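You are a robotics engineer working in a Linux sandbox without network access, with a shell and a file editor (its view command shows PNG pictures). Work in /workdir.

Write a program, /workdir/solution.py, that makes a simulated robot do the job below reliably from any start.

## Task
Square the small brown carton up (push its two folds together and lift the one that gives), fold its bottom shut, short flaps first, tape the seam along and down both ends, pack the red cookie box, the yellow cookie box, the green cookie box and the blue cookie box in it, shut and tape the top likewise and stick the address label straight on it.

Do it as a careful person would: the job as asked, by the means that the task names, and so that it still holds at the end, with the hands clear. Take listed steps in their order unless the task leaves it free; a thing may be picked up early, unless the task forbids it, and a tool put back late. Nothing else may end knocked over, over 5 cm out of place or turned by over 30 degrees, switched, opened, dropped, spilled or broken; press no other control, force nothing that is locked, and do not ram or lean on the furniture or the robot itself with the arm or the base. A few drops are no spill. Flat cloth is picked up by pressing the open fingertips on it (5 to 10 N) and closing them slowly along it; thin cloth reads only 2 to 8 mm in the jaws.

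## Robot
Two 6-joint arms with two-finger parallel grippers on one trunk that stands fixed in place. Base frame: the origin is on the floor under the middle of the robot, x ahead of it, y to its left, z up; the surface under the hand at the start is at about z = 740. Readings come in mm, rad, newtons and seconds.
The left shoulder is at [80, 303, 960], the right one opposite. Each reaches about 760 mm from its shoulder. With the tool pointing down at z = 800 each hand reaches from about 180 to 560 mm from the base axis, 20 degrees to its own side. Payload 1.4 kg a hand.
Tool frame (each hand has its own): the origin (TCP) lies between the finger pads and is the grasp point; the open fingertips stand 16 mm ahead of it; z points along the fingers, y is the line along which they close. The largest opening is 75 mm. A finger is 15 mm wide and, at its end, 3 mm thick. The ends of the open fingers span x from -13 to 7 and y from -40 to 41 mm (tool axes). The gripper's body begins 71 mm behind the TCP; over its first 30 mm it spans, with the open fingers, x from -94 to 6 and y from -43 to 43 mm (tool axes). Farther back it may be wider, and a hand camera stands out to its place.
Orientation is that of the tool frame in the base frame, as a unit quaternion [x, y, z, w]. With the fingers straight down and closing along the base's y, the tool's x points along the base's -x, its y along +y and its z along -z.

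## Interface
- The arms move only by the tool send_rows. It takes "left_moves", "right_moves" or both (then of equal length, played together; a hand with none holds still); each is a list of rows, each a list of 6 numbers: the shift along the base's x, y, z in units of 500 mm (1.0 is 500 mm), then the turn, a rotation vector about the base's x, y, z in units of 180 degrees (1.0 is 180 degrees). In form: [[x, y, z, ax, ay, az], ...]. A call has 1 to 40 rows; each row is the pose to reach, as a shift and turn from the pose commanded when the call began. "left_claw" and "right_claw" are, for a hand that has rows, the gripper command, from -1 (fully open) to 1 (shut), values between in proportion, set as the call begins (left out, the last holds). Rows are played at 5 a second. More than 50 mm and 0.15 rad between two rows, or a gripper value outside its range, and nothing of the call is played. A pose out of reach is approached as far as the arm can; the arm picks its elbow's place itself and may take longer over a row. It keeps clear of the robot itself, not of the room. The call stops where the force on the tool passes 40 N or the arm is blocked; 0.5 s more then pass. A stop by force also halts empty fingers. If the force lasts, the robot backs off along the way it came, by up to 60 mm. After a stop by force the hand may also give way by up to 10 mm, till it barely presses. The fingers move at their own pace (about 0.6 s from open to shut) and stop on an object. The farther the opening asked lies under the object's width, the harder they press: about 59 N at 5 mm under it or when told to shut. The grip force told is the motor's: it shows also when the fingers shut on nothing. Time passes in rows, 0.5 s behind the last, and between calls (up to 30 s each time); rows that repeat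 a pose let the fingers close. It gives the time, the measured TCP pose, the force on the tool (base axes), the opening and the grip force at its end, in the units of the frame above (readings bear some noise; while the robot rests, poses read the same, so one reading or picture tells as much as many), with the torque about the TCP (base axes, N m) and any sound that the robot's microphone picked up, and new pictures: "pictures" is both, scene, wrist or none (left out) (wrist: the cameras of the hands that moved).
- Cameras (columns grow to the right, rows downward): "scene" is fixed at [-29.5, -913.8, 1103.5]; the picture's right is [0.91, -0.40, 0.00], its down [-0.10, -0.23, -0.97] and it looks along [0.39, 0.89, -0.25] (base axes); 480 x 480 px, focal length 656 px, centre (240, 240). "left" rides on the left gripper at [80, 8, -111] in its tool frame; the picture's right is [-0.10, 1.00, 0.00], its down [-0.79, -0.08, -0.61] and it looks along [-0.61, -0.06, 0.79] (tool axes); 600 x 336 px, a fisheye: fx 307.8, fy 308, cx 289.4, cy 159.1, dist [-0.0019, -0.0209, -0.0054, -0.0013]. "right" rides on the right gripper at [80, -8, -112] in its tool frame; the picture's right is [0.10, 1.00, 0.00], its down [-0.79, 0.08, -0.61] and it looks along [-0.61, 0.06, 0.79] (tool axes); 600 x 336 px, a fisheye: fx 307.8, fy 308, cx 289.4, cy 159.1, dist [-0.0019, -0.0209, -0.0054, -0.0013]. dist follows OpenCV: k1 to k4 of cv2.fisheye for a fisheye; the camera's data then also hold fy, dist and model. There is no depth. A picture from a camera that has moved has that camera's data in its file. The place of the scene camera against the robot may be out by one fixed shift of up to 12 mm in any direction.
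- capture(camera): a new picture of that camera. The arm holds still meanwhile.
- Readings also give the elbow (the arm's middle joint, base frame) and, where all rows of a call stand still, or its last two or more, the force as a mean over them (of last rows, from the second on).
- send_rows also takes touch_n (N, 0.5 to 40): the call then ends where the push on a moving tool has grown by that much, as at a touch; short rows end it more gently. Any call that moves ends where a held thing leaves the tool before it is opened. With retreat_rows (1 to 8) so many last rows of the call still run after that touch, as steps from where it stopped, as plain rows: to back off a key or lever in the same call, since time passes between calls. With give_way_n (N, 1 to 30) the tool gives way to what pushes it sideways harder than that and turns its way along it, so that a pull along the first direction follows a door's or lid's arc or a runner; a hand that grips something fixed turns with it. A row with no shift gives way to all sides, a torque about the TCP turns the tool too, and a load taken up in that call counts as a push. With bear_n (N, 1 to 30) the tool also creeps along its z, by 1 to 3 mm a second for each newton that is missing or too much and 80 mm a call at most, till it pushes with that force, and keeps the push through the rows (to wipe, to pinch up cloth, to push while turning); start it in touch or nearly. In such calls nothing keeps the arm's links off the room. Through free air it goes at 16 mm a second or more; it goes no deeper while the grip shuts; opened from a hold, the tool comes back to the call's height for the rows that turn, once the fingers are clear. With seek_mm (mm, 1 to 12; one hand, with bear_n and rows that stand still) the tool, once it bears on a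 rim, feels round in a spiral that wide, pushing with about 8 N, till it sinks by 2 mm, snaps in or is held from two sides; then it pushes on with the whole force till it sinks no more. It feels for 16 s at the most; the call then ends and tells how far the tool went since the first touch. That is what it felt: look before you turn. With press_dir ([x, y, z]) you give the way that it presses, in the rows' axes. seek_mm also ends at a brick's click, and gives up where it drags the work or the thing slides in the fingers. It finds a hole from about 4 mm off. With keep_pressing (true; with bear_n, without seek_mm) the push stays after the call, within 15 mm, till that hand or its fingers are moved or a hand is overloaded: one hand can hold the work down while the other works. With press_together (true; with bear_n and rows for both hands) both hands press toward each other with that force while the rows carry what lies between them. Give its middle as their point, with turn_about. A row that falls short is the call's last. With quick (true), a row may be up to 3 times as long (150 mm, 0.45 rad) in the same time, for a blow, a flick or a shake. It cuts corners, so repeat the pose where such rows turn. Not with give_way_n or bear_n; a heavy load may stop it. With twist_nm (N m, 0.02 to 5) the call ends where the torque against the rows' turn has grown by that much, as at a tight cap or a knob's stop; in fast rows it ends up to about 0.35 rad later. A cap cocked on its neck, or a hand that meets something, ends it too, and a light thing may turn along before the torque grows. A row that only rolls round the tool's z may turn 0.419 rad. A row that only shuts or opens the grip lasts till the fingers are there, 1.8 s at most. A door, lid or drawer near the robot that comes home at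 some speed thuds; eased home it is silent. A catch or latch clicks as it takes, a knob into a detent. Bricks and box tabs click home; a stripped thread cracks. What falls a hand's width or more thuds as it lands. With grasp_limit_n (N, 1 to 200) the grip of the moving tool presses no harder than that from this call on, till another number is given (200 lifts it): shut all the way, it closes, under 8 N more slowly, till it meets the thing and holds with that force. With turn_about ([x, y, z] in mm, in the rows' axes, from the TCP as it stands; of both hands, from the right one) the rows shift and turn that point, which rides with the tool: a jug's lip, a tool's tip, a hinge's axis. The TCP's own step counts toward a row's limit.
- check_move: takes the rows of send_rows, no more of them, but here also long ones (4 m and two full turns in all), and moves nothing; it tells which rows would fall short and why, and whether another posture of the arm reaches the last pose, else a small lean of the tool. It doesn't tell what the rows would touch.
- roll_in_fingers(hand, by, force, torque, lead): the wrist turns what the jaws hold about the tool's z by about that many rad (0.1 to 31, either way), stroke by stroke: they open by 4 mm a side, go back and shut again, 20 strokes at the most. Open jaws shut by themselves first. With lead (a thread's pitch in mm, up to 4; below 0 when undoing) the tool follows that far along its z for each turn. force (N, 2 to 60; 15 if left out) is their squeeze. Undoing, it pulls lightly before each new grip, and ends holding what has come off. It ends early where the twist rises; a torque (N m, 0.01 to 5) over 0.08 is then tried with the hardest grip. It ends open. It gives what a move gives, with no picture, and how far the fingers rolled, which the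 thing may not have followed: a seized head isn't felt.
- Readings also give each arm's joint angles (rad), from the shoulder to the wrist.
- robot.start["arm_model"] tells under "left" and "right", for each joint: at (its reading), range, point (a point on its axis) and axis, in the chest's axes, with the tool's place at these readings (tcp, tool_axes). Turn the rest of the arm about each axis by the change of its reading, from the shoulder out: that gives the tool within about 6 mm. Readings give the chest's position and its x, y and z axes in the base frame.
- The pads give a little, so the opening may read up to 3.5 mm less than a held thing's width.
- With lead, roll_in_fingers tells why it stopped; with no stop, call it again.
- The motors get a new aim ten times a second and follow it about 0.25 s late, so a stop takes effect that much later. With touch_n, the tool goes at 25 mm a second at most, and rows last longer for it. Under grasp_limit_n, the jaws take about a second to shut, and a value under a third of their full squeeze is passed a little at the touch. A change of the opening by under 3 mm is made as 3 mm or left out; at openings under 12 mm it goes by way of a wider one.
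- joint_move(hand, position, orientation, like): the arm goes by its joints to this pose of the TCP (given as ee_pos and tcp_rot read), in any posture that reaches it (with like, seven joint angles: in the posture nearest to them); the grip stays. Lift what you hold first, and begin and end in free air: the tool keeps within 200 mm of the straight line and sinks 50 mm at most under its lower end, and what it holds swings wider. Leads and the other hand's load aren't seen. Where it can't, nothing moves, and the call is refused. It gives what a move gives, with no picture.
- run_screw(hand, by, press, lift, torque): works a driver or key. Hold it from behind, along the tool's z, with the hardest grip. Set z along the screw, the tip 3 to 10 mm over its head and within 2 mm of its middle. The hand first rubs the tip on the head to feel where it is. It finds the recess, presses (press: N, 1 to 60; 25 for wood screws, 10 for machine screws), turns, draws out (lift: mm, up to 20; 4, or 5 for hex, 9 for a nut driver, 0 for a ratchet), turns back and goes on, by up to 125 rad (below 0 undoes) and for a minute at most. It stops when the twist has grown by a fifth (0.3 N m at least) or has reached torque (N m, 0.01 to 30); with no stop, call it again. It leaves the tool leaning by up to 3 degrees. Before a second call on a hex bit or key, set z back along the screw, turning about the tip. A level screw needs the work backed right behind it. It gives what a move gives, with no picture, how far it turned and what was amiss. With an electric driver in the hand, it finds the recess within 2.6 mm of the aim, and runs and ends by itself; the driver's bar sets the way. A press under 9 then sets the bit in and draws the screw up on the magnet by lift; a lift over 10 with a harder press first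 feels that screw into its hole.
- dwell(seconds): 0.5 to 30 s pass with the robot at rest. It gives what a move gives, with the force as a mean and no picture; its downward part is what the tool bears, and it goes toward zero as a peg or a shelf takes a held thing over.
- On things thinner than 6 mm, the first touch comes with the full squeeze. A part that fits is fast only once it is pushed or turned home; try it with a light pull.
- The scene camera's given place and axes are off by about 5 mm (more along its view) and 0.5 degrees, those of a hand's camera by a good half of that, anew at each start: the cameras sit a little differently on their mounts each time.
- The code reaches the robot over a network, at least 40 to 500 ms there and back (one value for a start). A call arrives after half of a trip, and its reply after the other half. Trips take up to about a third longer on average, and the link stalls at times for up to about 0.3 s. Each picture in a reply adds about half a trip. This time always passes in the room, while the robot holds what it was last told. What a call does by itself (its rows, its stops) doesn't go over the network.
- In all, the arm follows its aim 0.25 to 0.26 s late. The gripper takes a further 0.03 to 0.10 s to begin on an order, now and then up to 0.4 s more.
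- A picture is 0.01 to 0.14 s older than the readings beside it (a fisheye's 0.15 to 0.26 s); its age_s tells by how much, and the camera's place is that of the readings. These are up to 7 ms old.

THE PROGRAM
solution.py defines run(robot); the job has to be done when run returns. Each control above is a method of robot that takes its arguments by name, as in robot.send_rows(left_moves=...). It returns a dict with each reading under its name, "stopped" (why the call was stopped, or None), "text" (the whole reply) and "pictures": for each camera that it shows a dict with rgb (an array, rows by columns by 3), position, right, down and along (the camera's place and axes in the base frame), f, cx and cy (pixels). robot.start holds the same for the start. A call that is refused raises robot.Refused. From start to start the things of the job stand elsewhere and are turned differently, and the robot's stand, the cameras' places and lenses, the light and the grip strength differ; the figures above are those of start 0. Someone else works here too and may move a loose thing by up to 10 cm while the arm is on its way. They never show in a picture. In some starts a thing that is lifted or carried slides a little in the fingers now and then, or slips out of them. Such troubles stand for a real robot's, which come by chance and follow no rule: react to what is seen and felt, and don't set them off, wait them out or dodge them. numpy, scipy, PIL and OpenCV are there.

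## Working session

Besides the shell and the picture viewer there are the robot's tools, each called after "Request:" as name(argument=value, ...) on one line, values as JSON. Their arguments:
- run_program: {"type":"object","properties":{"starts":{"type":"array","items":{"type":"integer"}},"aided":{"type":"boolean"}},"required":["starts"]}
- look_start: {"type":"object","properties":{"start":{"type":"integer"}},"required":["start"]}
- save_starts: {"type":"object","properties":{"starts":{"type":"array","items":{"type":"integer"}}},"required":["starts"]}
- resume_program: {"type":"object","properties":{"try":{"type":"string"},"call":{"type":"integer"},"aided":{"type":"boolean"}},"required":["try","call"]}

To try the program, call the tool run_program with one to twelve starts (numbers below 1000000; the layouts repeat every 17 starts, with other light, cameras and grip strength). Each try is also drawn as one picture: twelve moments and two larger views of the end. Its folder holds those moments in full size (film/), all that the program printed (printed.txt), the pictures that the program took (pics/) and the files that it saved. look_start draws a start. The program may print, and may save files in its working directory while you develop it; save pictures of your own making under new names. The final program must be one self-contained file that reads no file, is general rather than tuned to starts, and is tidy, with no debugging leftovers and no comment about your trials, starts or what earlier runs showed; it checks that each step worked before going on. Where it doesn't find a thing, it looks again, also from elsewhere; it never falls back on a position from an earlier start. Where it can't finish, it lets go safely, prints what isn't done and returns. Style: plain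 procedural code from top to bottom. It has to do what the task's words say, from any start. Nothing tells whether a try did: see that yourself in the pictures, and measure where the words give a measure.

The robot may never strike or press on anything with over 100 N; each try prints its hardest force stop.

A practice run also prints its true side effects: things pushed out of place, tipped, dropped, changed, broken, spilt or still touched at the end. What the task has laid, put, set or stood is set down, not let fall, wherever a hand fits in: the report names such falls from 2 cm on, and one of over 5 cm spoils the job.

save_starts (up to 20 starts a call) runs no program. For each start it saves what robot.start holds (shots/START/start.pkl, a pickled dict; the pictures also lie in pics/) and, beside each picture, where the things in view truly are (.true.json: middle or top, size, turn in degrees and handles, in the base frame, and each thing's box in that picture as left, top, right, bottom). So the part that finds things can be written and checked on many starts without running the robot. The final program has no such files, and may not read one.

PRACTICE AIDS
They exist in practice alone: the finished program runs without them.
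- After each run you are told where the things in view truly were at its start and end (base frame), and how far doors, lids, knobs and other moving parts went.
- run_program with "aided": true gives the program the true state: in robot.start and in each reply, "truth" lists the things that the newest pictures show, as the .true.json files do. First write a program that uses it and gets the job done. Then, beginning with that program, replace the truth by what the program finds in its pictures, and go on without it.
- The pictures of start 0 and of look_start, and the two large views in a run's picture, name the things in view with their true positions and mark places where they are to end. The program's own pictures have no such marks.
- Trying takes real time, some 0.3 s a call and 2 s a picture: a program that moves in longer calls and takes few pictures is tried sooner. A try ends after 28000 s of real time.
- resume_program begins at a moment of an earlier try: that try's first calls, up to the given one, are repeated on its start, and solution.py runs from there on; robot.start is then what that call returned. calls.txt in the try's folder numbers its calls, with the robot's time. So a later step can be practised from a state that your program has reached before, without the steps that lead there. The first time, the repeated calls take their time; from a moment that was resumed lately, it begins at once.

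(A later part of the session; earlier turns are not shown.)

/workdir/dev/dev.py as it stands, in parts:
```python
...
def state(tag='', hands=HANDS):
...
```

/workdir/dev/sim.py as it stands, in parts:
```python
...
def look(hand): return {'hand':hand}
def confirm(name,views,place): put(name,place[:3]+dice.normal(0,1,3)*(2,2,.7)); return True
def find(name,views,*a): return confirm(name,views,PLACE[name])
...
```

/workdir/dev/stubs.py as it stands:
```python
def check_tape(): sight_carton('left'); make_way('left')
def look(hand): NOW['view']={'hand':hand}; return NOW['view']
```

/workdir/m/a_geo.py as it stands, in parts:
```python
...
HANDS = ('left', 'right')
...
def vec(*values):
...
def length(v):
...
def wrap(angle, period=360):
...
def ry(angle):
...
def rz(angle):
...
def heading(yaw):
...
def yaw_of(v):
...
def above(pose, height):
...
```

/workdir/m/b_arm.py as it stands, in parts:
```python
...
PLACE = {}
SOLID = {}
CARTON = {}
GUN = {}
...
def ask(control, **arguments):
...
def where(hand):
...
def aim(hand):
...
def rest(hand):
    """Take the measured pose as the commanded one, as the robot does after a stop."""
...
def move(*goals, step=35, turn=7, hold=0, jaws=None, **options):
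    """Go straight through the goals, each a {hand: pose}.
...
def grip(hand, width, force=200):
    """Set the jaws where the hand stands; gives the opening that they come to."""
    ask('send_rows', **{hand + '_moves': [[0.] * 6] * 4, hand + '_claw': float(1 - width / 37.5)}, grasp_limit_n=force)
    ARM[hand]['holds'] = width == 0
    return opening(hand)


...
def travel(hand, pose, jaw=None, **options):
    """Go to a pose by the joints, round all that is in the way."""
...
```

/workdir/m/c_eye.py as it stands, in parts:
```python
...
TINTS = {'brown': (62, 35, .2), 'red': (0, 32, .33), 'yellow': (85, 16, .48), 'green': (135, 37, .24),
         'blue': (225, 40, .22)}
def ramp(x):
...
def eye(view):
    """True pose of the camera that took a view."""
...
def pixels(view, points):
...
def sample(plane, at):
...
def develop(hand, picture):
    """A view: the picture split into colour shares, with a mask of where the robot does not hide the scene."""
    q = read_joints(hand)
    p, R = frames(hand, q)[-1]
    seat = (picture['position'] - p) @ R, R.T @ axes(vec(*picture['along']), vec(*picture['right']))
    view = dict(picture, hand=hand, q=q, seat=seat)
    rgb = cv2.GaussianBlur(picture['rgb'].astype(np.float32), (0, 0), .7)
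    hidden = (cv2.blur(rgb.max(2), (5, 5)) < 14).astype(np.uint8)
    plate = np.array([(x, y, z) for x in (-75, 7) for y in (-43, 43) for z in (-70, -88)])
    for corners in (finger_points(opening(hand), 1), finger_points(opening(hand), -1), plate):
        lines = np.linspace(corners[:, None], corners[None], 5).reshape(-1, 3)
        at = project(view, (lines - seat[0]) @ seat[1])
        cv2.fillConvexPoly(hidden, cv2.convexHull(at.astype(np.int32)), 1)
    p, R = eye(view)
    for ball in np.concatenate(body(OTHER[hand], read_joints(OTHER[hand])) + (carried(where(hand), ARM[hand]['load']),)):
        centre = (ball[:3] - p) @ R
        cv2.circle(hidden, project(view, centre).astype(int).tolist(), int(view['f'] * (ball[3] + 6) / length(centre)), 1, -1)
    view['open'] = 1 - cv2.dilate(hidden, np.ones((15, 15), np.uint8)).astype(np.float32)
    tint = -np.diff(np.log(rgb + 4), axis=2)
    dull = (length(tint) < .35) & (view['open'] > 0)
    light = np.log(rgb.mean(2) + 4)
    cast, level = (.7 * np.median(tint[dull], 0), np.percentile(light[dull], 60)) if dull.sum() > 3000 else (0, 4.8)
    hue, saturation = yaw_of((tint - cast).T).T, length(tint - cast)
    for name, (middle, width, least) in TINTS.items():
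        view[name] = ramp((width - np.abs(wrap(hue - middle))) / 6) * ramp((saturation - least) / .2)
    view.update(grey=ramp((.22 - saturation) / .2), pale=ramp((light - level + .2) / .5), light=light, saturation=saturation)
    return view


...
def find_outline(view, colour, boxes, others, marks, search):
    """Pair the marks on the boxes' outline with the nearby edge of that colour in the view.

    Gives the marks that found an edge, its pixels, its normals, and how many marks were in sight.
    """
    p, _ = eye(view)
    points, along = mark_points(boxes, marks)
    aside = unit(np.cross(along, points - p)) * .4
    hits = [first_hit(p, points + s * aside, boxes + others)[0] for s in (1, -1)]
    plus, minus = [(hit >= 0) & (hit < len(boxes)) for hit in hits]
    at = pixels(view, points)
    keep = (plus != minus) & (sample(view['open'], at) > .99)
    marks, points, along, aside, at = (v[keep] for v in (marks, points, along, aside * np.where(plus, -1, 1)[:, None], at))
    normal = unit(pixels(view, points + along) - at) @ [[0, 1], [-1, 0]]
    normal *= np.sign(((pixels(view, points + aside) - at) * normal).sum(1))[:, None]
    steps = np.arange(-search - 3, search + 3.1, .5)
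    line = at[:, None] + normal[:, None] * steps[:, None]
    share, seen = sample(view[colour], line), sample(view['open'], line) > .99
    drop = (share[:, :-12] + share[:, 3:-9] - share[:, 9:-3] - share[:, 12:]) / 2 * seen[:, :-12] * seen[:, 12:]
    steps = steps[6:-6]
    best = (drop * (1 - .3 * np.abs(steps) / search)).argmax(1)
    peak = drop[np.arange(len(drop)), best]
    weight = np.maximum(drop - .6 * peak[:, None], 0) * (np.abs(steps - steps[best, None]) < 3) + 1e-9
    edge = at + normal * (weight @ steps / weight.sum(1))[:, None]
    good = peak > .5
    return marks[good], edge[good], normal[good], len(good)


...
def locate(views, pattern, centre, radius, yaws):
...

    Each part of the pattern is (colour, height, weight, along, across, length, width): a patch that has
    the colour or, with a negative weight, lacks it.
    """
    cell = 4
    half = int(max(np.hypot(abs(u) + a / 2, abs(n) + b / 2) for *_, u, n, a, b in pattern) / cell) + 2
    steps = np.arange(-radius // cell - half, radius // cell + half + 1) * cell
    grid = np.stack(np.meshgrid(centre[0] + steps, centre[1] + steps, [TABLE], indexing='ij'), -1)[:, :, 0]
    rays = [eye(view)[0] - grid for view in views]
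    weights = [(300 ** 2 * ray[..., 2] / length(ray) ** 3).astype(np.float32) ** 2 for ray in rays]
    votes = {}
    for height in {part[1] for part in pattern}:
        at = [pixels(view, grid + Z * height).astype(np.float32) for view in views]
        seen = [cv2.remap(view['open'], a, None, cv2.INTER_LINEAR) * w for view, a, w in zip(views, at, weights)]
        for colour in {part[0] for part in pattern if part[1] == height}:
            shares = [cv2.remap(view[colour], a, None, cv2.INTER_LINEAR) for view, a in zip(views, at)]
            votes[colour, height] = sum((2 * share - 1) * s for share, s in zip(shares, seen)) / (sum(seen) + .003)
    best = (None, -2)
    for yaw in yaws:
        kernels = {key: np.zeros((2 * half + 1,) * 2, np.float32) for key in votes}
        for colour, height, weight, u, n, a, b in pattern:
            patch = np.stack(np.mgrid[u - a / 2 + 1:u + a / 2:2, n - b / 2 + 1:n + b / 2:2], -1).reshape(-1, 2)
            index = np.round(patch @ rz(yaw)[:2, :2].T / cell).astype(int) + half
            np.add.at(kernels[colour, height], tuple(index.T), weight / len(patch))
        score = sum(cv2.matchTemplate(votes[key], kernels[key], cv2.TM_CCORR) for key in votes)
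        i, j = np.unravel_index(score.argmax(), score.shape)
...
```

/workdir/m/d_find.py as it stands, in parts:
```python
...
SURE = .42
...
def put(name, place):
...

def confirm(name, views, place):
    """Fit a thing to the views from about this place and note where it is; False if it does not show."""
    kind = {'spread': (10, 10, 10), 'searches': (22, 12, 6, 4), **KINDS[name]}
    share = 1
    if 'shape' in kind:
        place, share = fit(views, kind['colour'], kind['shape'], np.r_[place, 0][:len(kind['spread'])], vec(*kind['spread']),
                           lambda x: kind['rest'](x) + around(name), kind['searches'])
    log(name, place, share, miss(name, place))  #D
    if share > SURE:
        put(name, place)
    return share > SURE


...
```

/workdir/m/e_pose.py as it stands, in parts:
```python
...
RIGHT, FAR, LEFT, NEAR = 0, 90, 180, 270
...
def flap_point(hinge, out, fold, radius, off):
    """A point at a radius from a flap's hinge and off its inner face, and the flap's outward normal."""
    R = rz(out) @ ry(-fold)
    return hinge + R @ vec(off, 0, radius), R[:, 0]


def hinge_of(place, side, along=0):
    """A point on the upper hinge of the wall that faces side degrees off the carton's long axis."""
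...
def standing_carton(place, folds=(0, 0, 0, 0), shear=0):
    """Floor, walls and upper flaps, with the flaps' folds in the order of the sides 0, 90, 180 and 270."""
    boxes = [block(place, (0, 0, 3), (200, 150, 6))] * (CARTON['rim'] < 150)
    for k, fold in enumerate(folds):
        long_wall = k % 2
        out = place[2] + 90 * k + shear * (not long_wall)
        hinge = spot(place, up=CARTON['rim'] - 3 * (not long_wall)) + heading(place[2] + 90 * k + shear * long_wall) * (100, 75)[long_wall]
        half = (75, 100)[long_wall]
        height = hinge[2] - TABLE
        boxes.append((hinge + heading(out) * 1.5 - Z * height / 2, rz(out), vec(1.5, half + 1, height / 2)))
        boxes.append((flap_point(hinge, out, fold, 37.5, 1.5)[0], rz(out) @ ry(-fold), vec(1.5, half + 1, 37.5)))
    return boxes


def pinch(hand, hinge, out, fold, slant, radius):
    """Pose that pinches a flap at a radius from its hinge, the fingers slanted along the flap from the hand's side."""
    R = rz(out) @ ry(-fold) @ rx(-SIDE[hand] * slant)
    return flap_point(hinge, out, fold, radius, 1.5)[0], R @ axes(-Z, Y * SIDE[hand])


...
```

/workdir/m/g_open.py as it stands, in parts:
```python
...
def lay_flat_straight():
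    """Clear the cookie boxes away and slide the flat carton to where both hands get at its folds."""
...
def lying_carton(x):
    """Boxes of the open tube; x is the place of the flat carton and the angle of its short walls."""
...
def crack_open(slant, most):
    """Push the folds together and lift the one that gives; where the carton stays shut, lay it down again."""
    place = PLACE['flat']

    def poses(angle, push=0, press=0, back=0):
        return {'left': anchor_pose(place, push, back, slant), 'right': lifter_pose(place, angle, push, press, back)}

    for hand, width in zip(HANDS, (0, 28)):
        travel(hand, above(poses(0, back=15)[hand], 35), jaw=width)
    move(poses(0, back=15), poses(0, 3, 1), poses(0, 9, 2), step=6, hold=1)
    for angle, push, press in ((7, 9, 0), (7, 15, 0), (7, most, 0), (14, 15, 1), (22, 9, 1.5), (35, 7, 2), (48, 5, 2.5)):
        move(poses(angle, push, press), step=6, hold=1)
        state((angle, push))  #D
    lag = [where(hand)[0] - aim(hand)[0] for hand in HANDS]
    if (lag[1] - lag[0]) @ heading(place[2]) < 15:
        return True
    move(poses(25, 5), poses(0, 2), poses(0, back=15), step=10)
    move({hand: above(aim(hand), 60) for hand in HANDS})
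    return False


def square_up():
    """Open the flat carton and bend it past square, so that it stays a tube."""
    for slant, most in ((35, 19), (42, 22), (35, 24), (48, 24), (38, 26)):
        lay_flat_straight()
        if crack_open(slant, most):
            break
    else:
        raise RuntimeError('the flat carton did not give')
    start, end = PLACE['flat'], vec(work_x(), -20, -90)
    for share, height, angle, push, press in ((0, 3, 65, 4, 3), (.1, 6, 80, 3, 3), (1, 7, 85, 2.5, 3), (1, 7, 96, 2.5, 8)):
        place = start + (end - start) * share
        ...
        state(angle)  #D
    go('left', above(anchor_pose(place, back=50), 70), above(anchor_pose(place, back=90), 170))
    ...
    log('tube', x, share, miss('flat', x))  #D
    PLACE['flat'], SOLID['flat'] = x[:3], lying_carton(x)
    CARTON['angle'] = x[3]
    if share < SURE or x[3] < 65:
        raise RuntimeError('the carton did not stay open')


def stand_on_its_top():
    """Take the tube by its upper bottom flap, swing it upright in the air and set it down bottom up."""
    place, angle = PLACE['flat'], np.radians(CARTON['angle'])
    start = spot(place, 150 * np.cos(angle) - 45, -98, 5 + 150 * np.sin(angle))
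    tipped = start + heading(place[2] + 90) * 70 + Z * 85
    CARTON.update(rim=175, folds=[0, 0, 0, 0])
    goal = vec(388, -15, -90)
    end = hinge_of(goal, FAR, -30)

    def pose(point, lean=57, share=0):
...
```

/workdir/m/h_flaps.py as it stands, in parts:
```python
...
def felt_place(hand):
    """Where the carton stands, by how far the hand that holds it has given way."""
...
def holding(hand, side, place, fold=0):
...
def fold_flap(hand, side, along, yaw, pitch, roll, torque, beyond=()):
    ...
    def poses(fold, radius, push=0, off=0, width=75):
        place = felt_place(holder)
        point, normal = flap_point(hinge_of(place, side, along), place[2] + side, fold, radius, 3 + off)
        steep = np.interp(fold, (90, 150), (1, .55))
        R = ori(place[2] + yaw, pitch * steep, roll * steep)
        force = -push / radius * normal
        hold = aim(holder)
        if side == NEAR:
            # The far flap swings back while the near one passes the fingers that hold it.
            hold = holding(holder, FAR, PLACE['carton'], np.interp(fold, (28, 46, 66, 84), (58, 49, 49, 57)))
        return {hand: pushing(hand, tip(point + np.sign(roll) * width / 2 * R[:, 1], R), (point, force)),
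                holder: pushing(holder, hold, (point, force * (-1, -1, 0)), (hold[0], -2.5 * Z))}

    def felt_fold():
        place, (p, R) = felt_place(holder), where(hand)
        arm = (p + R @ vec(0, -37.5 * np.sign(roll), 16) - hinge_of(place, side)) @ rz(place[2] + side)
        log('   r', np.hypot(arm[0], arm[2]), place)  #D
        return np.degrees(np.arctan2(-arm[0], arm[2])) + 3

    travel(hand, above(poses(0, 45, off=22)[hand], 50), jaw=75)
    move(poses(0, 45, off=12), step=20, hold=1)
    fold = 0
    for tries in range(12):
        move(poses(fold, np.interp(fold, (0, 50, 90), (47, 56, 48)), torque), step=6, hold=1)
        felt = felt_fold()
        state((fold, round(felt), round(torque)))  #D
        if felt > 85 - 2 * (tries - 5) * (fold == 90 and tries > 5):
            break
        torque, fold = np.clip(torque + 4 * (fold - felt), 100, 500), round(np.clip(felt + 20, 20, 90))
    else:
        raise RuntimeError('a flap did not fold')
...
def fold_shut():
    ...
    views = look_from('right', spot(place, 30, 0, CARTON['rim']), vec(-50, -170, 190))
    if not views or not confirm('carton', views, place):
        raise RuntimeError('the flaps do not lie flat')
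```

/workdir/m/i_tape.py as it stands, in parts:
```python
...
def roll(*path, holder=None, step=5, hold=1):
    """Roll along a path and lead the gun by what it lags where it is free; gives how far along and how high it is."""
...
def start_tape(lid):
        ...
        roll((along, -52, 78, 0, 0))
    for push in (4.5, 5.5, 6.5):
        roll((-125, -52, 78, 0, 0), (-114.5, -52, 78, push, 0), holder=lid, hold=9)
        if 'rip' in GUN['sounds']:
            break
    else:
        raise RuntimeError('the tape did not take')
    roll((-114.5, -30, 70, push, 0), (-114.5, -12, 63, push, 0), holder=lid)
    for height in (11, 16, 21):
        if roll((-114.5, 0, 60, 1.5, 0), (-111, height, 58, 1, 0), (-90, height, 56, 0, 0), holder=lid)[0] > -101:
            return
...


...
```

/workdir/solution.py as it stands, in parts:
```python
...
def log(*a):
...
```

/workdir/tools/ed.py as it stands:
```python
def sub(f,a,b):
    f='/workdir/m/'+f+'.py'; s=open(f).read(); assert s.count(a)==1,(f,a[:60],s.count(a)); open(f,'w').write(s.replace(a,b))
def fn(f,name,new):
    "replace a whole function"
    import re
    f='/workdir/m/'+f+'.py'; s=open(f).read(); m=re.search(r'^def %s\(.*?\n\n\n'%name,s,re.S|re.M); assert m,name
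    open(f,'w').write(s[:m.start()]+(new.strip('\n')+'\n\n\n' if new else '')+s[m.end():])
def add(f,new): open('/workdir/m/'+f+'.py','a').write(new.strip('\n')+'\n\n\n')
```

```bash
cd /workdir && cat > /tmp/a.py <<'EOF'
exec(open('tools/ed.py').read())
# memory
sub('c_eye','''    hue, saturation = yaw_of((tint - cast).T).T, length(tint - cast)
    for name, (middle, width, least) in TINTS.items():
        view[name] = ramp((width - np.abs(wrap(hue - middle))) / 6) * ramp((saturation - least) / .2)
    view.update(grey=ramp((.22 - saturation) / .2), pale=ramp((light - level + .2) / .5), light=light, saturation=saturation)
    return view
''','''    return dict(view, hue=yaw_of((tint - cast).T).T, saturation=length(tint - cast), light=light - level)


def colour_share(view, colour):
    """How much each pixel has this colour, from 0 to 1."""
    if colour == 'grey':
        return ramp((.22 - view['saturation']) / .2)
    if colour == 'pale':
        return ramp((view['light'] + .2) / .5)
    middle, width, least = TINTS[colour]
    return ramp((width - np.abs(wrap(view['hue'] - middle))) / 6) * ramp((view['saturation'] - least) / .2)
''')
sub('c_eye','the picture split into colour shares,','the picture as hue, saturation and light,')
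sub('c_eye',"sample(view[colour], line)","sample(colour_share(view, colour), line)")
sub('c_eye','''    rays = [eye(view)[0] - grid for view in views]
    weights = [(300 ** 2 * ray[..., 2] / length(ray) ** 3).astype(np.float32) ** 2 for ray in rays]
    votes = {}
    for height in {part[1] for part in pattern}:
        at = [pixels(view, grid + Z * height).astype(np.float32) for view in views]
        seen = [cv2.remap(view['open'], a, None, cv2.INTER_LINEAR) * w for view, a, w in zip(views, at, weights)]
        for colour in {part[0] for part in pattern if part[1] == height}:
            shares = [cv2.remap(view[colour], a, None, cv2.INTER_LINEAR) for view, a in zip(views, at)]
            votes[colour, height] = sum((2 * share - 1) * s for share, s in zip(shares, seen)) / (sum(seen) + .003)
''','''    sums = {part[:2]: 0 for part in pattern}
    for view in views:
        ray = eye(view)[0] - grid
        nearness = (300 ** 2 * ray[..., 2] / length(ray) ** 3).astype(np.float32) ** 2
        at = {height: pixels(view, grid + Z * height).astype(np.float32) for height in {part[1] for part in pattern}}
        for colour, height in sums:
            share, seen = (cv2.remap(plane, at[height], None, cv2.INTER_LINEAR) for plane in (colour_share(view, colour), view['open']))
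            sums[colour, height] += np.array([(2 * share - 1) * seen, seen]) * nearness
    votes = {key: total / (weight + .003) for key, (total, weight) in sums.items()}
''')
# grip after a stop
sub('b_arm','''    ask('send_rows', **{hand + '_moves': [[0.] * 6] * 4, hand + '_claw': float(1 - width / 37.5)}, grasp_limit_n=force)
''','''    if ask('send_rows', **{hand + '_moves': [[0.] * 6] * 4, hand + '_claw': float(1 - width / 37.5)}, grasp_limit_n=force)['stopped']:
        for h in HANDS:
            rest(h)
''')
# opening
sub('g_open',"@ heading(place[2]) < 15:","@ heading(place[2]) < 9:")
sub('g_open','''def square_up():
    """Open the flat carton and bend it past square, so that it stays a tube."""
    for slant, most in ((35, 19), (42, 22), (35, 24), (48, 24), (38, 26)):
        lay_flat_straight()
        if crack_open(slant, most):
            break
    else:
        raise RuntimeError('the flat carton did not give')
''','''def bend_past_square():
    """Swing the opened carton on beyond square and let it spring back; True if it stays a tube."""
''')
sub('g_open','''    PLACE['flat'], SOLID['flat'] = x[:3], lying_carton(x)
    CARTON['angle'] = x[3]
    if share < SURE or x[3] < 65:
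        raise RuntimeError('the carton did not stay open')
''','''    if share < SURE or x[3] < 65:
        return False
    PLACE['flat'], SOLID['flat'], CARTON['angle'] = x[:3], lying_carton(x), x[3]
    return True


def square_up():
    for slant, most in ((35, 24), (42, 26), (35, 27), (48, 27), (38, 28), (42, 28)):
        lay_flat_straight()
        if crack_open(slant, most) and bend_past_square():
            return
    raise RuntimeError('the flat carton did not open')
''')
sub('g_open',"((7, 9, 0), (7, 15, 0), (7, most, 0),","((7, 9, 0), (7, 17, 0), (7, most, 0),")
# flaps
sub('h_flaps','''        point, normal = flap_point(hinge_of(place, side, along), place[2] + side, fold, radius, 3 + off)
''','''        point = flap_point(hinge_of(place, side, along), place[2] + side, fold, radius, 3 + off)
''')
sub('h_flaps','''        force = -push / radius * normal
        hold = aim(holder)
        if side == NEAR:
            # The far flap swings back while the near one passes the fingers that hold it.
            hold = holding(holder, FAR, PLACE['carton'], np.interp(fold, (28, 46, 66, 84), (58, 49, 49, 57)))
''','''        force = rz(place[2] + side) @ ry(8 - fold) @ X * -push / radius
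        # The far flap leans out of the left one's way, and swings back while the near one passes the fingers on it.
        far = -7 if side == LEFT else np.interp(fold, (28, 46, 66, 84), (58, 49, 49, 57))
        hold = aim(holder) if side == RIGHT else holding(holder, FAR, PLACE['carton'], far)
''')
sub('h_flaps','''    def felt_fold():
        place, (p, R) = felt_place(holder), where(hand)
        arm = (p + R @ vec(0, -37.5 * np.sign(roll), 16) - hinge_of(place, side)) @ rz(place[2] + side)
        log('   r', np.hypot(arm[0], arm[2]), place)  #D
        return np.degrees(np.arctan2(-arm[0], arm[2])) + 3

    travel(hand, above(poses(0, 45, off=22)[hand], 50), jaw=75)
    move(poses(0, 45, off=12), step=20, hold=1)
    fold = 0
    for tries in range(12):
        move(poses(fold, np.interp(fold, (0, 50, 90), (47, 56, 48)), torque), step=6, hold=1)
        felt = felt_fold()
        state((fold, round(felt), round(torque)))  #D
        if felt > 85 - 2 * (tries - 5) * (fold == 90 and tries > 5):
            break
        torque, fold = np.clip(torque + 4 * (fold - felt), 100, 500), round(np.clip(felt + 20, 20, 90))
''','''    def felt_finger():
        place, (p, R) = felt_place(holder), where(hand)
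        out, _, up = (p + R @ vec(0, -37.5 * np.sign(roll), 16) - hinge_of(place, side)) @ rz(place[2] + side)
        log('   r', np.hypot(out, up), place)  #D
        return yaw_of((up - 2.5, -out - 3)), np.hypot(out, up)

    travel(hand, above(poses(0, 48, off=22)[hand], 50), jaw=75)
    move(poses(0, 48, off=12), step=20, hold=1)
    fold, least = 10, torque
    for tries in range(14):
        move(poses(fold, np.interp(fold, (10, 50, 90), (50, 55, 48)), torque), step=6, hold=1)
        felt, radius = felt_finger()
        state((fold, round(felt), round(torque)))  #D
        if radius < 27:
            move(poses(0, 30, off=15), poses(0, 52, off=12), step=12, hold=1)
            fold = 10
        elif felt > 85 - 2 * (tries - 5) * (fold == 90 and tries > 5):
            break
        else:
            torque, fold = np.clip(torque + 4 * (fold - felt), least, 500), round(np.clip(felt + 19, 20, 90))
''')
sub('e_pose','''    """A point at a radius from a flap's hinge and off its inner face, and the flap's outward normal."""
    R = rz(out) @ ry(-fold)
    return hinge + R @ vec(off, 0, radius), R[:, 0]
''','''    """A point at a radius from a flap's hinge and off its inner face."""
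    return hinge + rz(out) @ ry(-fold) @ vec(off, 0, radius)
''')
sub('e_pose',"flap_point(hinge, out, fold, 37.5, 1.5)[0]","flap_point(hinge, out, fold, 37.5, 1.5)")
sub('e_pose',"flap_point(hinge, out, fold, radius, 1.5)[0]","flap_point(hinge, out, fold, radius, 1.5)")
sub('h_flaps',"if not views or not confirm('carton', views, place):","if length(where('left')[0] - aim('left')[0]) > 18 or not views or not confirm('carton', views, place, .6):")
sub('d_find',"def confirm(name, views, place):","def confirm(name, views, place, sure=SURE):")
sub('d_find','''    if share > SURE:
        put(name, place)
    return share > SURE''','''    if share > sure:
        put(name, place)
    return share > sure''')
# tape start
sub('i_tape','''            break
    else:
        raise RuntimeError('the tape did not take')
''','''            break
''')
s=open('m/z_run.py').read().replace('\n\n\n\n\n','\n\n\n'); open('m/z_run.py','w').write(s)
EOF
python3 /tmp/a.py && grep -n "flap_point" m/*.py | cut -c1-120; grep -h "^#[0-9]* 0 l d" runs/120_*/log.txt runs/119_*/log.txt | cut -c1-50; W=150 tools/l 120_start8 397 410
```

```text
m/e_pose.py:10:def flap_point(hinge, out, fold, radius, off):
m/e_pose.py:31:        boxes.append((flap_point(hinge, out, fold, 37.5, 1.5), rz(out) @ ry(-fold), vec(1.5, half + 1, 37
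m/e_pose.py:38:    return flap_point(hinge, out, fold, radius, 1.5), R @ axes(-Z, Y * SIDE[hand])
m/h_flaps.py:86:        point = flap_point(hinge_of(place, side, along), place[2] + side, fold, radius, 3 + off)
#220 0 l d[-6 -9 -3] F[0 -3 13] w56 r d[0 0 1] F[0
#420 0 l d[-22 14 -8] F[-5 3 18] w56 r d[0 1 0] F[
#231 0 l d[-4 -12 -1] F[0 -4 14] w56 r d[0 0 0] F[
#195 0 l d[-3 -9 -3] F[-1 -4 13] w56 r d[1 0 0] F[
#390 0 l d[-1 -6 -6] F[0 -4 10] w56 r d[3 0 0] F[0
#196 0 l d[-5 -8 -3] F[0 -3 12] w56 r d[0 0 0] F[0
#394 0 l d[-3 -9 -5] F[0 -4 11] w56 r d[0 0 -1] F[
#185 0 l d[-4 -10 -1] F[0 -3 14] w56 r d[0 1 1] F[
#388 0 l d[-10 -12 -2] F[-1 -5 14] w56 r d[0 -1 -1
#185 0 l d[-3 -8 -3] F[0 -3 13] w56 r d[0 0 -1] F[
#395 0 l d[-1 -9 -5] F[1 -4 11] w56 r d[-1 0 -1] F
#186 0 l d[-7 -9 -2] F[-2 -3 12] w55 r d[-1 0 -3] 
#196 0 l d[-4 -11 -2] F[-1 -4 13] w56 r d[1 1 1] F
#207 0 l d[-4 -10 -1] F[-1 -3 11] w56 r d[1 0 0] F
#174 0 l d[-6 -10 -2] F[-1 -3 12] w56 r d[0 0 0] F
#361 0 l d[-5 -10 -4] F[0 -5 11] w56 r d[0 0 -1] F
#185 0 l d[-3 -6 -3] F[-2 -3 13] w56 r d[1 0 -1] F
#364 0 l d[-2 -5 -5] F[0 -3 10] w56 r d[1 0 -2] F[
#397 lifted rol [-287 -56 -20] e-179 ln89 y86 g [-4 1 -1] F [0 0 -6] c [420 -18] -90
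#397 == 12 taping the top t 838 cpu 47
#399 (-145, -52, 78, 0, 0) rol [-145 -2 -50] e78 ln-0 y1 g [-2 -1 -6] F [-1 -1 -4] c [420 -18] -90
#400 (-130, -52, 78, 0, 0) rol [-131 -1 -51] e78 ln-0 y1 g [-3 -2 -6] F [-1 -2 -4] c [420 -18] -90
#401 (-114.5, -52, 78, 4.5, 0) rol [-114 4 -58] e78 ln1 y1 g [-2 1 -6] F [0 -6 -4] c [420 -18] -90
#402 (-114.5, -52, 78, 5.5, 0) rol [-113 -2 -50] e79 ln0 y1 g [-2 2 -6] F [-1 -7 -4] c [420 -18] -90
#403 (-114.5, -52, 78, 6.5, 0) rol [-113 2 -53] e79 ln1 y1 g [-2 1 -6] F [0 -8 -4] c [420 -18] -90
#403 FAIL the tape did not take ['tape_seam', 'start_tape']
```

```bash
cd /workdir && for t in 120_start9 120_start8; do awk '/== (6|12)/,/== (7|13)/' runs/$t/log.txt | grep -E "heard|rol " | sed -E 's/ rol .*//; s/! +heard://' | tr '\n' ' ' | cut -c1-1500; echo; echo; done
```

```text
#205 (-145, -52, 78, 0, 0) #206 (-130, -52, 78, 0, 0) #207  rip #207 (-114.5, -52, 78, 4.5, 0) #208  rip, rip #208 (-114.5, -12, 63, 4.5, 0) #209 (-90, 11, 56, 0, 0) #210  rip, rip #210 (-55, 11.5, 56, 0, 6) #213  rip, rip #213 (-10, 11.5, 50, 0, 6) #214  rip, rip #214 (40, 11.5, 45, 0, 6) #215  rip, rip #215 (88, 11.5, 40, 0, 6) #216 (118, -16, 37, 0, 0) #217 (118, -16, 30, 0, 0) #221  rip #221 (114.5, -16, 30, -4, 0) #222  rip #222 (114.5, -35, 29, -4, 0) #223 (114.5, -54, 28, -4, 0) #224 (114.5, -54, 40, -4, 0) #225 (114.5, -54, 46, -4, 0) #226  snap #226 (114.5, -54, 51, -4, 0) #227 (130, -54, 42, 0, 0) #230 (-130, 55, 60, 0, 0) #406 (-145, -52, 78, 0, 0) #407 (-130, -52, 78, 0, 0) #408  rip #408 (-114.5, -52, 78, 4.5, 0) #409  rip, rip #409 (-114.5, -12, 63, 4.5, 0) #410 (-90, 11, 56, 0, 0) #411  rip #411 (-55, 11.5, 56, 0, 6) #414  rip, rip #414 (-10, 11.5, 50, 0, 6) #415  rip, rip #415 (40, 11.5, 45, 0, 6) #416  rip, rip #416 (88, 11.5, 40, 0, 6) #417 (118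, -16, 37, 0, 0) #418 (118, -16, 30, 0, 0) #422  rip #422 (114.5, -16, 30, -4, 0) #423  rip #423 (114.5, -35, 29, -4, 0) #424  rip #424 (114.5, -54, 28, -4, 0) #425  snap, rip #425 (114.5, -54, 40, -4, 0) #426 (130, -54, 42, 0, 0) #429  snap #429 (-130, 55, 60, 0, 0) 


#206 (-145, -52, 78, 0, 0) #207 (-130, -52, 78, 0, 0) #208  rip #208 (-114.5, -52, 78, 4.5, 0) #209  rip #209 (-114.5, -12, 63, 4.5, 0) #210 (-90, 11, 56, 0, 0) #211  rip, rip #211 (-55, 11.5, 56, 0, 6) #214  rip, rip #214 (-10, 11.5, 50, 0, 6) #215  rip #215 (40, 11.5, 45, 0, 6) #216  rip, rip #216 (88, 11.5, 40, 0, 6) #217 (118, -16, 37, 0, 0) #218 (118, -16, 30, 0, 0) #222  rip #222 (114.5, -16, 30, -4, 0) #223 (114.5, -35, 29, -4, 0) #224  rip #224 (114.5, -54, 28, -4, 0) #225 (114.5, -54, 40, -4, 0) #226 (114.5, -54, 46, -4, 0) #227  snap #227 (114.5, -54, 51, -4, 0) #228 (130, -54, 42, 0, 0) #231 (-130, 55, 60, 0, 0) #399 (-145, -52, 78, 0, 0) #400 (-130, -52, 78, 0, 0) #401 (-114.5, -52, 78, 4.5, 0) #402 (-114.5, -52, 78, 5.5, 0) #403 (-114.5, -52, 78, 6.5, 0) 
```

```bash
cd /workdir && cat > /tmp/a.py <<'EOF'
exec(open('tools/ed.py').read())
sub('h_flaps',"aim('left')[0]) > 18 or","aim('left')[0]) > 22 or")
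sub('i_tape','''    for push in (4.5, 5.5, 6.5):
        roll((-125, -52, 78, 0, 0), (-114.5, -52, 78, push, 0), holder=lid, hold=9)
        if 'rip' in GUN['sounds']:
            break
    roll((-114.5, -30, 70, push, 0), (-114.5, -12, 63, push, 0), holder=lid)
''','''    for push in (5, 6, 7):
        roll((-125, -52, 78, 0, 0), (-114.5, -52, 78, push, 0), holder=lid, hold=9)
        roll((-114.5, -30, 70, push, 0), (-114.5, -12, 63, push, 0), holder=lid)
        if 'rip' in GUN['sounds']:
            break
        roll((-125, -12, 63, 0, 0), holder=lid)
    else:
        raise RuntimeError('the tape did not take')
''')
EOF
python3 /tmp/a.py && python3 dev/sim.py "[0,10]" "[0]"; python3 tools/mk.py try=120_start8 step=12 stop=13
```

```text
resume 120_start8 call 397multiprocessing.pool.RemoteTraceback: 
"""
Traceback (most recent call last):
  File "/workdir/dev/sim.py", line 70, in one
    for k,(_,f) in list(enumerate(STEPS))[1:int(os.environ.get('STOP',99))]: f()
                                                                             ~^^
  File "/workdir/dev/sim.py", line 63, in fold_shut
    _fold(); set_carton(PLACE['carton']+dice.normal(0,1,3)*(2,2,1))
    ~~~~~^^
  File "/workdir/m/h_flaps.py", line 174, in fold_shut
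    if length(where('left')[0] - aim('left')[0]) > 22 or not views or not confirm('carton', views, place, .6):
                                                                          ~~~~~~~^^^^^^^^^^^^^^^^^^^^^^^^^^^^
TypeError: confirm() takes 3 positional arguments but 4 were given
"""

The above exception was the direct cause of the following exception:

Traceback (most recent call last):
  File "/workdir/dev/sim.py", line 77, in <module>
    for r in p.imap(one,[(s,k) for s in eval(sys.argv[1]) for k in eval(sys.argv[2])]): print(r if VERB else r[:330],flush=True)
             ~~~~~~^^^^^^^^^^^^^^^^^^^^^^^^^^^^^^^^^^^^^^^^^^^^^^^^^^^^^^^^^^^^^^^^^^^
TypeError: confirm() takes 3 positional arguments but 4 were given
```

```bash
cd /workdir && sed -i 's/^def confirm(name,views,place):/def confirm(name,views,place,*a):/' dev/sim.py && python3 dev/sim.py "[0,10]" "[0]" 2>&1 | tail -3; python3 tools/mk.py try=120_start8 step=12 stop=13
```

```text
0.0 ok n334 17s | 
10.0 ok n335 17s | 
resume 120_start8 call 397
```

Request:
resume_program(try="120_start8", call=397, aided=true)

```text
start 8: the program ran to its end; ended at 878 s after 12 calls; force stops 0; side effects: post carton back top is still touched; post carton front top is still touched; tape gun is still touched; picture: runs/122_start8/film.png
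truly, at the start (base frame, mm): red cookie box middle [408.0, 445.0, 759.0], turned 2.0 degrees; small brown carton inside top [445.0, 28.0, 818.0], turned 96.0 degrees; yellow cookie box middle [539.0, 376.0, 759.0], turned 101.0 degrees; green cookie box middle [653.0, 314.0, 759.0], turned -131.0 degrees; blue cookie box middle [600.0, 201.0, 759.0], turned -85.0 degrees; address label middle [549.0, -397.0, 815.0], turned -99.0 degrees; small brown carton left top flap middle [319.0, -10.0, 748.0], turned to 0.0 degrees (shut 90.0, open 0.0); small brown carton front top flap middle [313.0, 14.0, 741.0], turned to 0.0 degrees (shut 90.0, open 0.0); small brown carton left wall middle [403.0, -1.0, 748.0], turned to 2.0 degrees (shut 90.0, open 0.0); small brown carton left bottom flap middle [487.0, 7.0, 748.0], turned to 0.0 degrees (shut 90.0, open 0.0); small brown carton back top flap middle [297.0, 163.0, 750.0], turned to 0.0 degrees (shut 90.0, open 0.0); small brown carton front bottom flap middle [488.0, 33.0, 741.0], turned to 0.0 degrees (shut 90.0, open 0.0); small brown carton right top flap middle [298.0, 189.0, 744.0], turned to -0.0 degrees (shut 90.0, open 0.0); small brown carton back wall middle [385.0, 173.0, 750.0], turned to 178.0 degrees (shut 90.0, open 0.0); red tape gun middle [464.0, -268.0, 769.0], turned -1.0 degrees; small brown carton right wall middle [382.0, 198.0, 744.0], turned to 2.0 degrees (shut 90.0, open 0.0)
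truly, at the end (base frame, mm): small brown carton middle [497.0, -15.0, 791.0], turned -90.0 degrees; red cookie box middle [393.0, 34.0, 765.0], turned -96.0 degrees; small brown carton inside top [420.0, -15.0, 747.0], turned -90.0 degrees; yellow cookie box middle [464.0, 32.0, 765.0], turned -92.0 degrees; green cookie box middle [467.0, -70.0, 765.0], turned -91.0 degrees; address label middle [549.0, -397.0, 815.0], turned -99.0 degrees; small brown carton left top flap middle [421.0, 46.0, 838.0], turned to 90.0 degrees (shut 90.0, open 0.0); red tape gun middle [416.0, -119.0, 983.0], turned -68.0 degrees; small brown carton back top flap middle [381.0, -20.0, 841.0], turned to 90.2 degrees (shut 90.0, open 0.0); small brown carton left wall middle [420.0, 84.0, 791.0], turned to 87.9 degrees (shut 90.0, open 0.0); small brown carton front top flap middle [458.0, -15.0, 841.0], turned to 90.3 degrees (shut 90.0, open 0.0); small brown carton back wall middle [343.0, -20.0, 791.0], turned to 92.1 degrees (shut 90.0, open 0.0); small brown carton left bottom flap middle [421.0, 46.0, 745.0], turned to 89.7 degrees (shut 90.0, open 0.0); small brown carton right top flap middle [419.0, -81.0, 838.0], turned to 90.0 degrees (shut 90.0, open 0.0); small brown carton back bottom flap middle [381.0, -20.0, 741.0], turned to 90.0 degrees (shut 90.0, open 0.0); small brown carton right wall middle [420.0, -119.0, 791.0], turned to 87.9 degrees (shut 90.0, open 0.0)
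truly, parts that move: small brown carton left top flap turns from 90 (shut) to 0 (open) degrees: 0 at the start, 0 to 134.4 on the way, 90 at the end; small brown carton front top flap turns from 90 (shut) to 0 (open) degrees: 0 at the start, -3.5 to 90.3 on the way, 90.3 at the end; small brown carton left wall turns from 90 (shut) to 0 (open) degrees: 2 at the start, 2 to 135 on the way, 87.9 at the end; small brown carton left bottom flap turns from 90 (shut) to 0 (open) degrees: 0 at the start, -0.1 to 151.9 on the way, 89.7 at the end; small brown carton back top flap turns from 90 (shut) to 0 (open) degrees: 0 at the start, -0.4 to 90.3 on the way, 90.2 at the end; small brown carton front bottom flap turns from 90 (shut) to 0 (open) degrees: 0 at the start, -0.1 to 90.3 on the way, 90 at the end; small brown carton right top flap turns from 90 (shut) to 0 (open) degrees: -0 at the start, -1.4 to 133.5 on the way, 90 at the end; small brown carton back wall turns from 90 (shut) to 0 (open) degrees: 178 at the start, 45 to 178 on the way, 92.1 at the end
FAIL 12 # 409 the tape did not take
```

```bash
cd /workdir && W=150 tools/l 122_start8; ls runs/122_start8/film | head -20; for t in 120_start9 120_start13 120_start14 119_start7 120_start8; do grep -h "(-114.5, -52, 78, 4.5" runs/$t/log.txt | cut -c1-130; grep -h "(114.5, -54, 5[16]\|(114.5, -54, 4[06], -4\|(130, -54" runs/$t/log.txt | head -4| cut -c1-130; done
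```

```text
#397 == 12 taping the top t 838 cpu 1
#399 (-145, -52, 78, 0, 0) rol [-147 -1 -51] e78 ln-0 y1 g [-4 -2 -6] F [0 -1 -5] c [420 -18] -90
#400 (-130, -52, 78, 0, 0) rol [-129 -1 -50] e78 ln-0 y0 g [-4 -1 -6] F [0 -1 -4] c [420 -18] -90
#401 (-114.5, -52, 78, 5, 0) rol [-114 4 -58] e78 ln1 y1 g [-2 1 -6] F [0 -5 -2] c [420 -18] -90
#402 (-114.5, -12, 63, 5, 0) rol [-79 -11 5] e70 ln-3 y3 g [-4 -1 -5] F [-1 0 -2] c [420 -18] -90
#403 (-125, -12, 63, 0, 0) rol [-128 5 -16] e63 ln-1 y1 g [-5 -3 -4] F [-1 0 -3] c [420 -18] -90
#404 (-114.5, -52, 78, 6, 0) rol [-113 11 -68] e77 ln2 y2 g [-2 1 -6] F [0 -8 -3] c [420 -18] -90
#405 (-114.5, -12, 63, 6, 0) rol [-51 -12 9] e73 ln-4 y7 g [-4 -2 -5] F [0 -1 -4] c [420 -18] -90
#406 (-125, -12, 63, 0, 0) rol [-125 4 -15] e63 ln-1 y1 g [-5 -2 -6] F [1 -1 -3] c [420 -18] -90
#407 low slack right 2.7 [45. 9. 158. -85. 134. -18.]
#407 (-114.5, -52, 78, 7, 0) rol [-112 12 -69] e78 ln2 y2 g [-1 2 -6] F [0 -8 -2] c [420 -18] -90
#408 (-114.5, -12, 63, 7, 0) rol [-38 -14 13] e76 ln-5 y8 g [-3 -2 -5] F [-1 -1 -5] c [420 -18] -90
#409 (-125, -12, 63, 0, 0) rol [-123 4 -15] e64 ln-2 y1 g [-5 -2 -5] F [-1 0 -3] c [420 -18] -90
#409 FAIL the tape did not take ['tape_seam', 'start_tape']
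00_0s.png
01_24s.png
02_63s.png
03_91s.png
04_160s.png
05_202s.png
06_287s.png
07_360s.png
08_504s.png
09_627s.png
10_818s.png
11_878s.png
#207 (-114.5, -52, 78, 4.5, 0) rol [-115 -4 -50] e79 ln-1 y1 g [-4 1 -1] F [-1 -6 -4] c [404 -16] -93
#408 (-114.5, -52, 78, 4.5, 0) rol [-111 -3 -48] e80 ln-2 y1 g [-2 1 1] F [0 -6 -3] c [416 -12] -88
#224 (114.5, -54, 40, -4, 0) rol [108 1 -62] e39 ln-0 y0 g [-4 -4 1] F [1 6 -4] c [407 -16] -93
#225 (114.5, -54, 46, -4, 0) rol [108 1 -57] e45 ln-0 y-0 g [-3 -4 2] F [2 6 -5] c [407 -16] -93
#226 (114.5, -54, 51, -4, 0) rol [109 2 -56] e50 ln-0 y0 g [-4 -3 2] F [2 6 -5] c [407 -16] -93
#227 (130, -54, 42, 0, 0) rol [128 2 -46] e43 ln-1 y1 g [-2 -3 -1] F [-2 -5 -4] c [407 -16] -93
#217 (-114.5, -52, 78, 4.5, 0) rol [-113 -3 -52] e79 ln-1 y2 g [-4 3 -1] F [-1 -6 -3] c [406 -16] -94
#412 (-114.5, -52, 78, 4.5, 0) rol [-109 -3 -50] e80 ln-1 y2 g [-6 4 -1] F [0 -5 -3] c [420 -16] -89
#234 (114.5, -54, 40, -4, 0) rol [110 5 -63] e39 ln-0 y2 g [-2 -5 1] F [2 7 -5] c [410 -16] -93
#235 (114.5, -54, 46, -4, 0) rol [110 5 -58] e45 ln-0 y2 g [-2 -5 1] F [2 6 -5] c [410 -16] -93
#236 (114.5, -54, 51, -4, 0) rol [112 5 -57] e50 ln-0 y2 g [-3 -4 1] F [1 7 -4] c [410 -16] -93
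#237 (130, -54, 42, 0, 0) rol [129 10 -46] e43 ln-1 y2 g [0 -3 -3] F [-2 -6 -4] c [410 -16] -93
#218 (-114.5, -52, 78, 4.5, 0) rol [-113 -4 -50] e79 ln-1 y1 g [-3 3 1] F [0 -7 -4] c [412 -20] -94
#407 (-114.5, -52, 78, 4.5, 0) rol [-110 -1 -49] e79 ln-1 y2 g [-5 2 2] F [0 -6 -4] c [416 -14] -88
#235 (114.5, -54, 40, -4, 0) rol [110 4 -61] e39 ln-0 y3 g [-2 -5 0] F [1 8 -5] c [418 -20] -94 Ft-3
#236 (114.5, -54, 46, -4, 0) rol [110 4 -58] e45 ln0 y3 g [-2 -4 0] F [2 6 -5] c [418 -20] -94 Ft-3
#237 (114.5, -54, 51, -4, 0) rol [113 5 -56] e51 ln-0 y3 g [-2 -3 0] F [1 7 -5] c [418 -20] -94 Ft-3
#238 (130, -54, 42, 0, 0) rol [128 7 -46] e43 ln-1 y2 g [0 -2 -2] F [-1 -4 -4] c [418 -20] -94 Ft-3
#207 (-114.5, -52, 78, 4.5, 0) rol [-115 -4 -52] e79 ln-1 y0 g [-5 3 1] F [-1 -6 -4] c [416 -22] -91
#377 (-114.5, -52, 78, 4.5, 0) rol [-111 -2 -49] e79 ln-1 y3 g [-4 2 1] F [0 -7 -4] c [416 -16] -89
#224 (114.5, -54, 40, -4, 0) rol [109 0 -63] e39 ln-0 y-0 g [-4 -4 3] F [1 5 -5] c [420 -22] -91 Ft-3
#225 (114.5, -54, 46, -4, 0) rol [109 1 -57] e45 ln-0 y0 g [-3 -3 3] F [1 5 -5] c [420 -22] -91 Ft-3
#226 (114.5, -54, 51, -4, 0) rol [110 1 -55] e50 ln-0 y0 g [-4 -4 4] F [2 6 -5] c [420 -22] -91 Ft-3
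#227 (130, -54, 42, 0, 0) rol [127 4 -47] e43 ln-1 y-0 g [-1 -1 0] F [-2 -4 -4] c [420 -22] -91 Ft-3
#208 (-114.5, -52, 78, 4.5, 0) rol [-115 2 -59] e77 ln1 y1 g [-2 1 0] F [0 -6 -4] c [413 -19] -94
#401 (-114.5, -52, 78, 4.5, 0) rol [-114 4 -58] e78 ln1 y1 g [-2 1 -6] F [0 -6 -4] c [420 -18] -90
#225 (114.5, -54, 40, -4, 0) rol [107 0 -61] e38 ln-0 y2 g [-6 -6 1] F [1 6 -4] c [418 -20] -94 Ft-4
#226 (114.5, -54, 46, -4, 0) rol [108 1 -58] e44 ln0 y2 g [-6 -6 0] F [2 5 -5] c [418 -20] -94 Ft-4
#227 (114.5, -54, 51, -4, 0) rol [108 2 -56] e49 ln0 y2 g [-6 -6 1] F [1 6 -5] c [418 -20] -94 Ft-4
#228 (130, -54, 42, 0, 0) rol [131 4 -46] e43 ln-0 y2 g [-4 -2 -2] F [0 -4 -4] c [418 -20] -94 Ft-4
```

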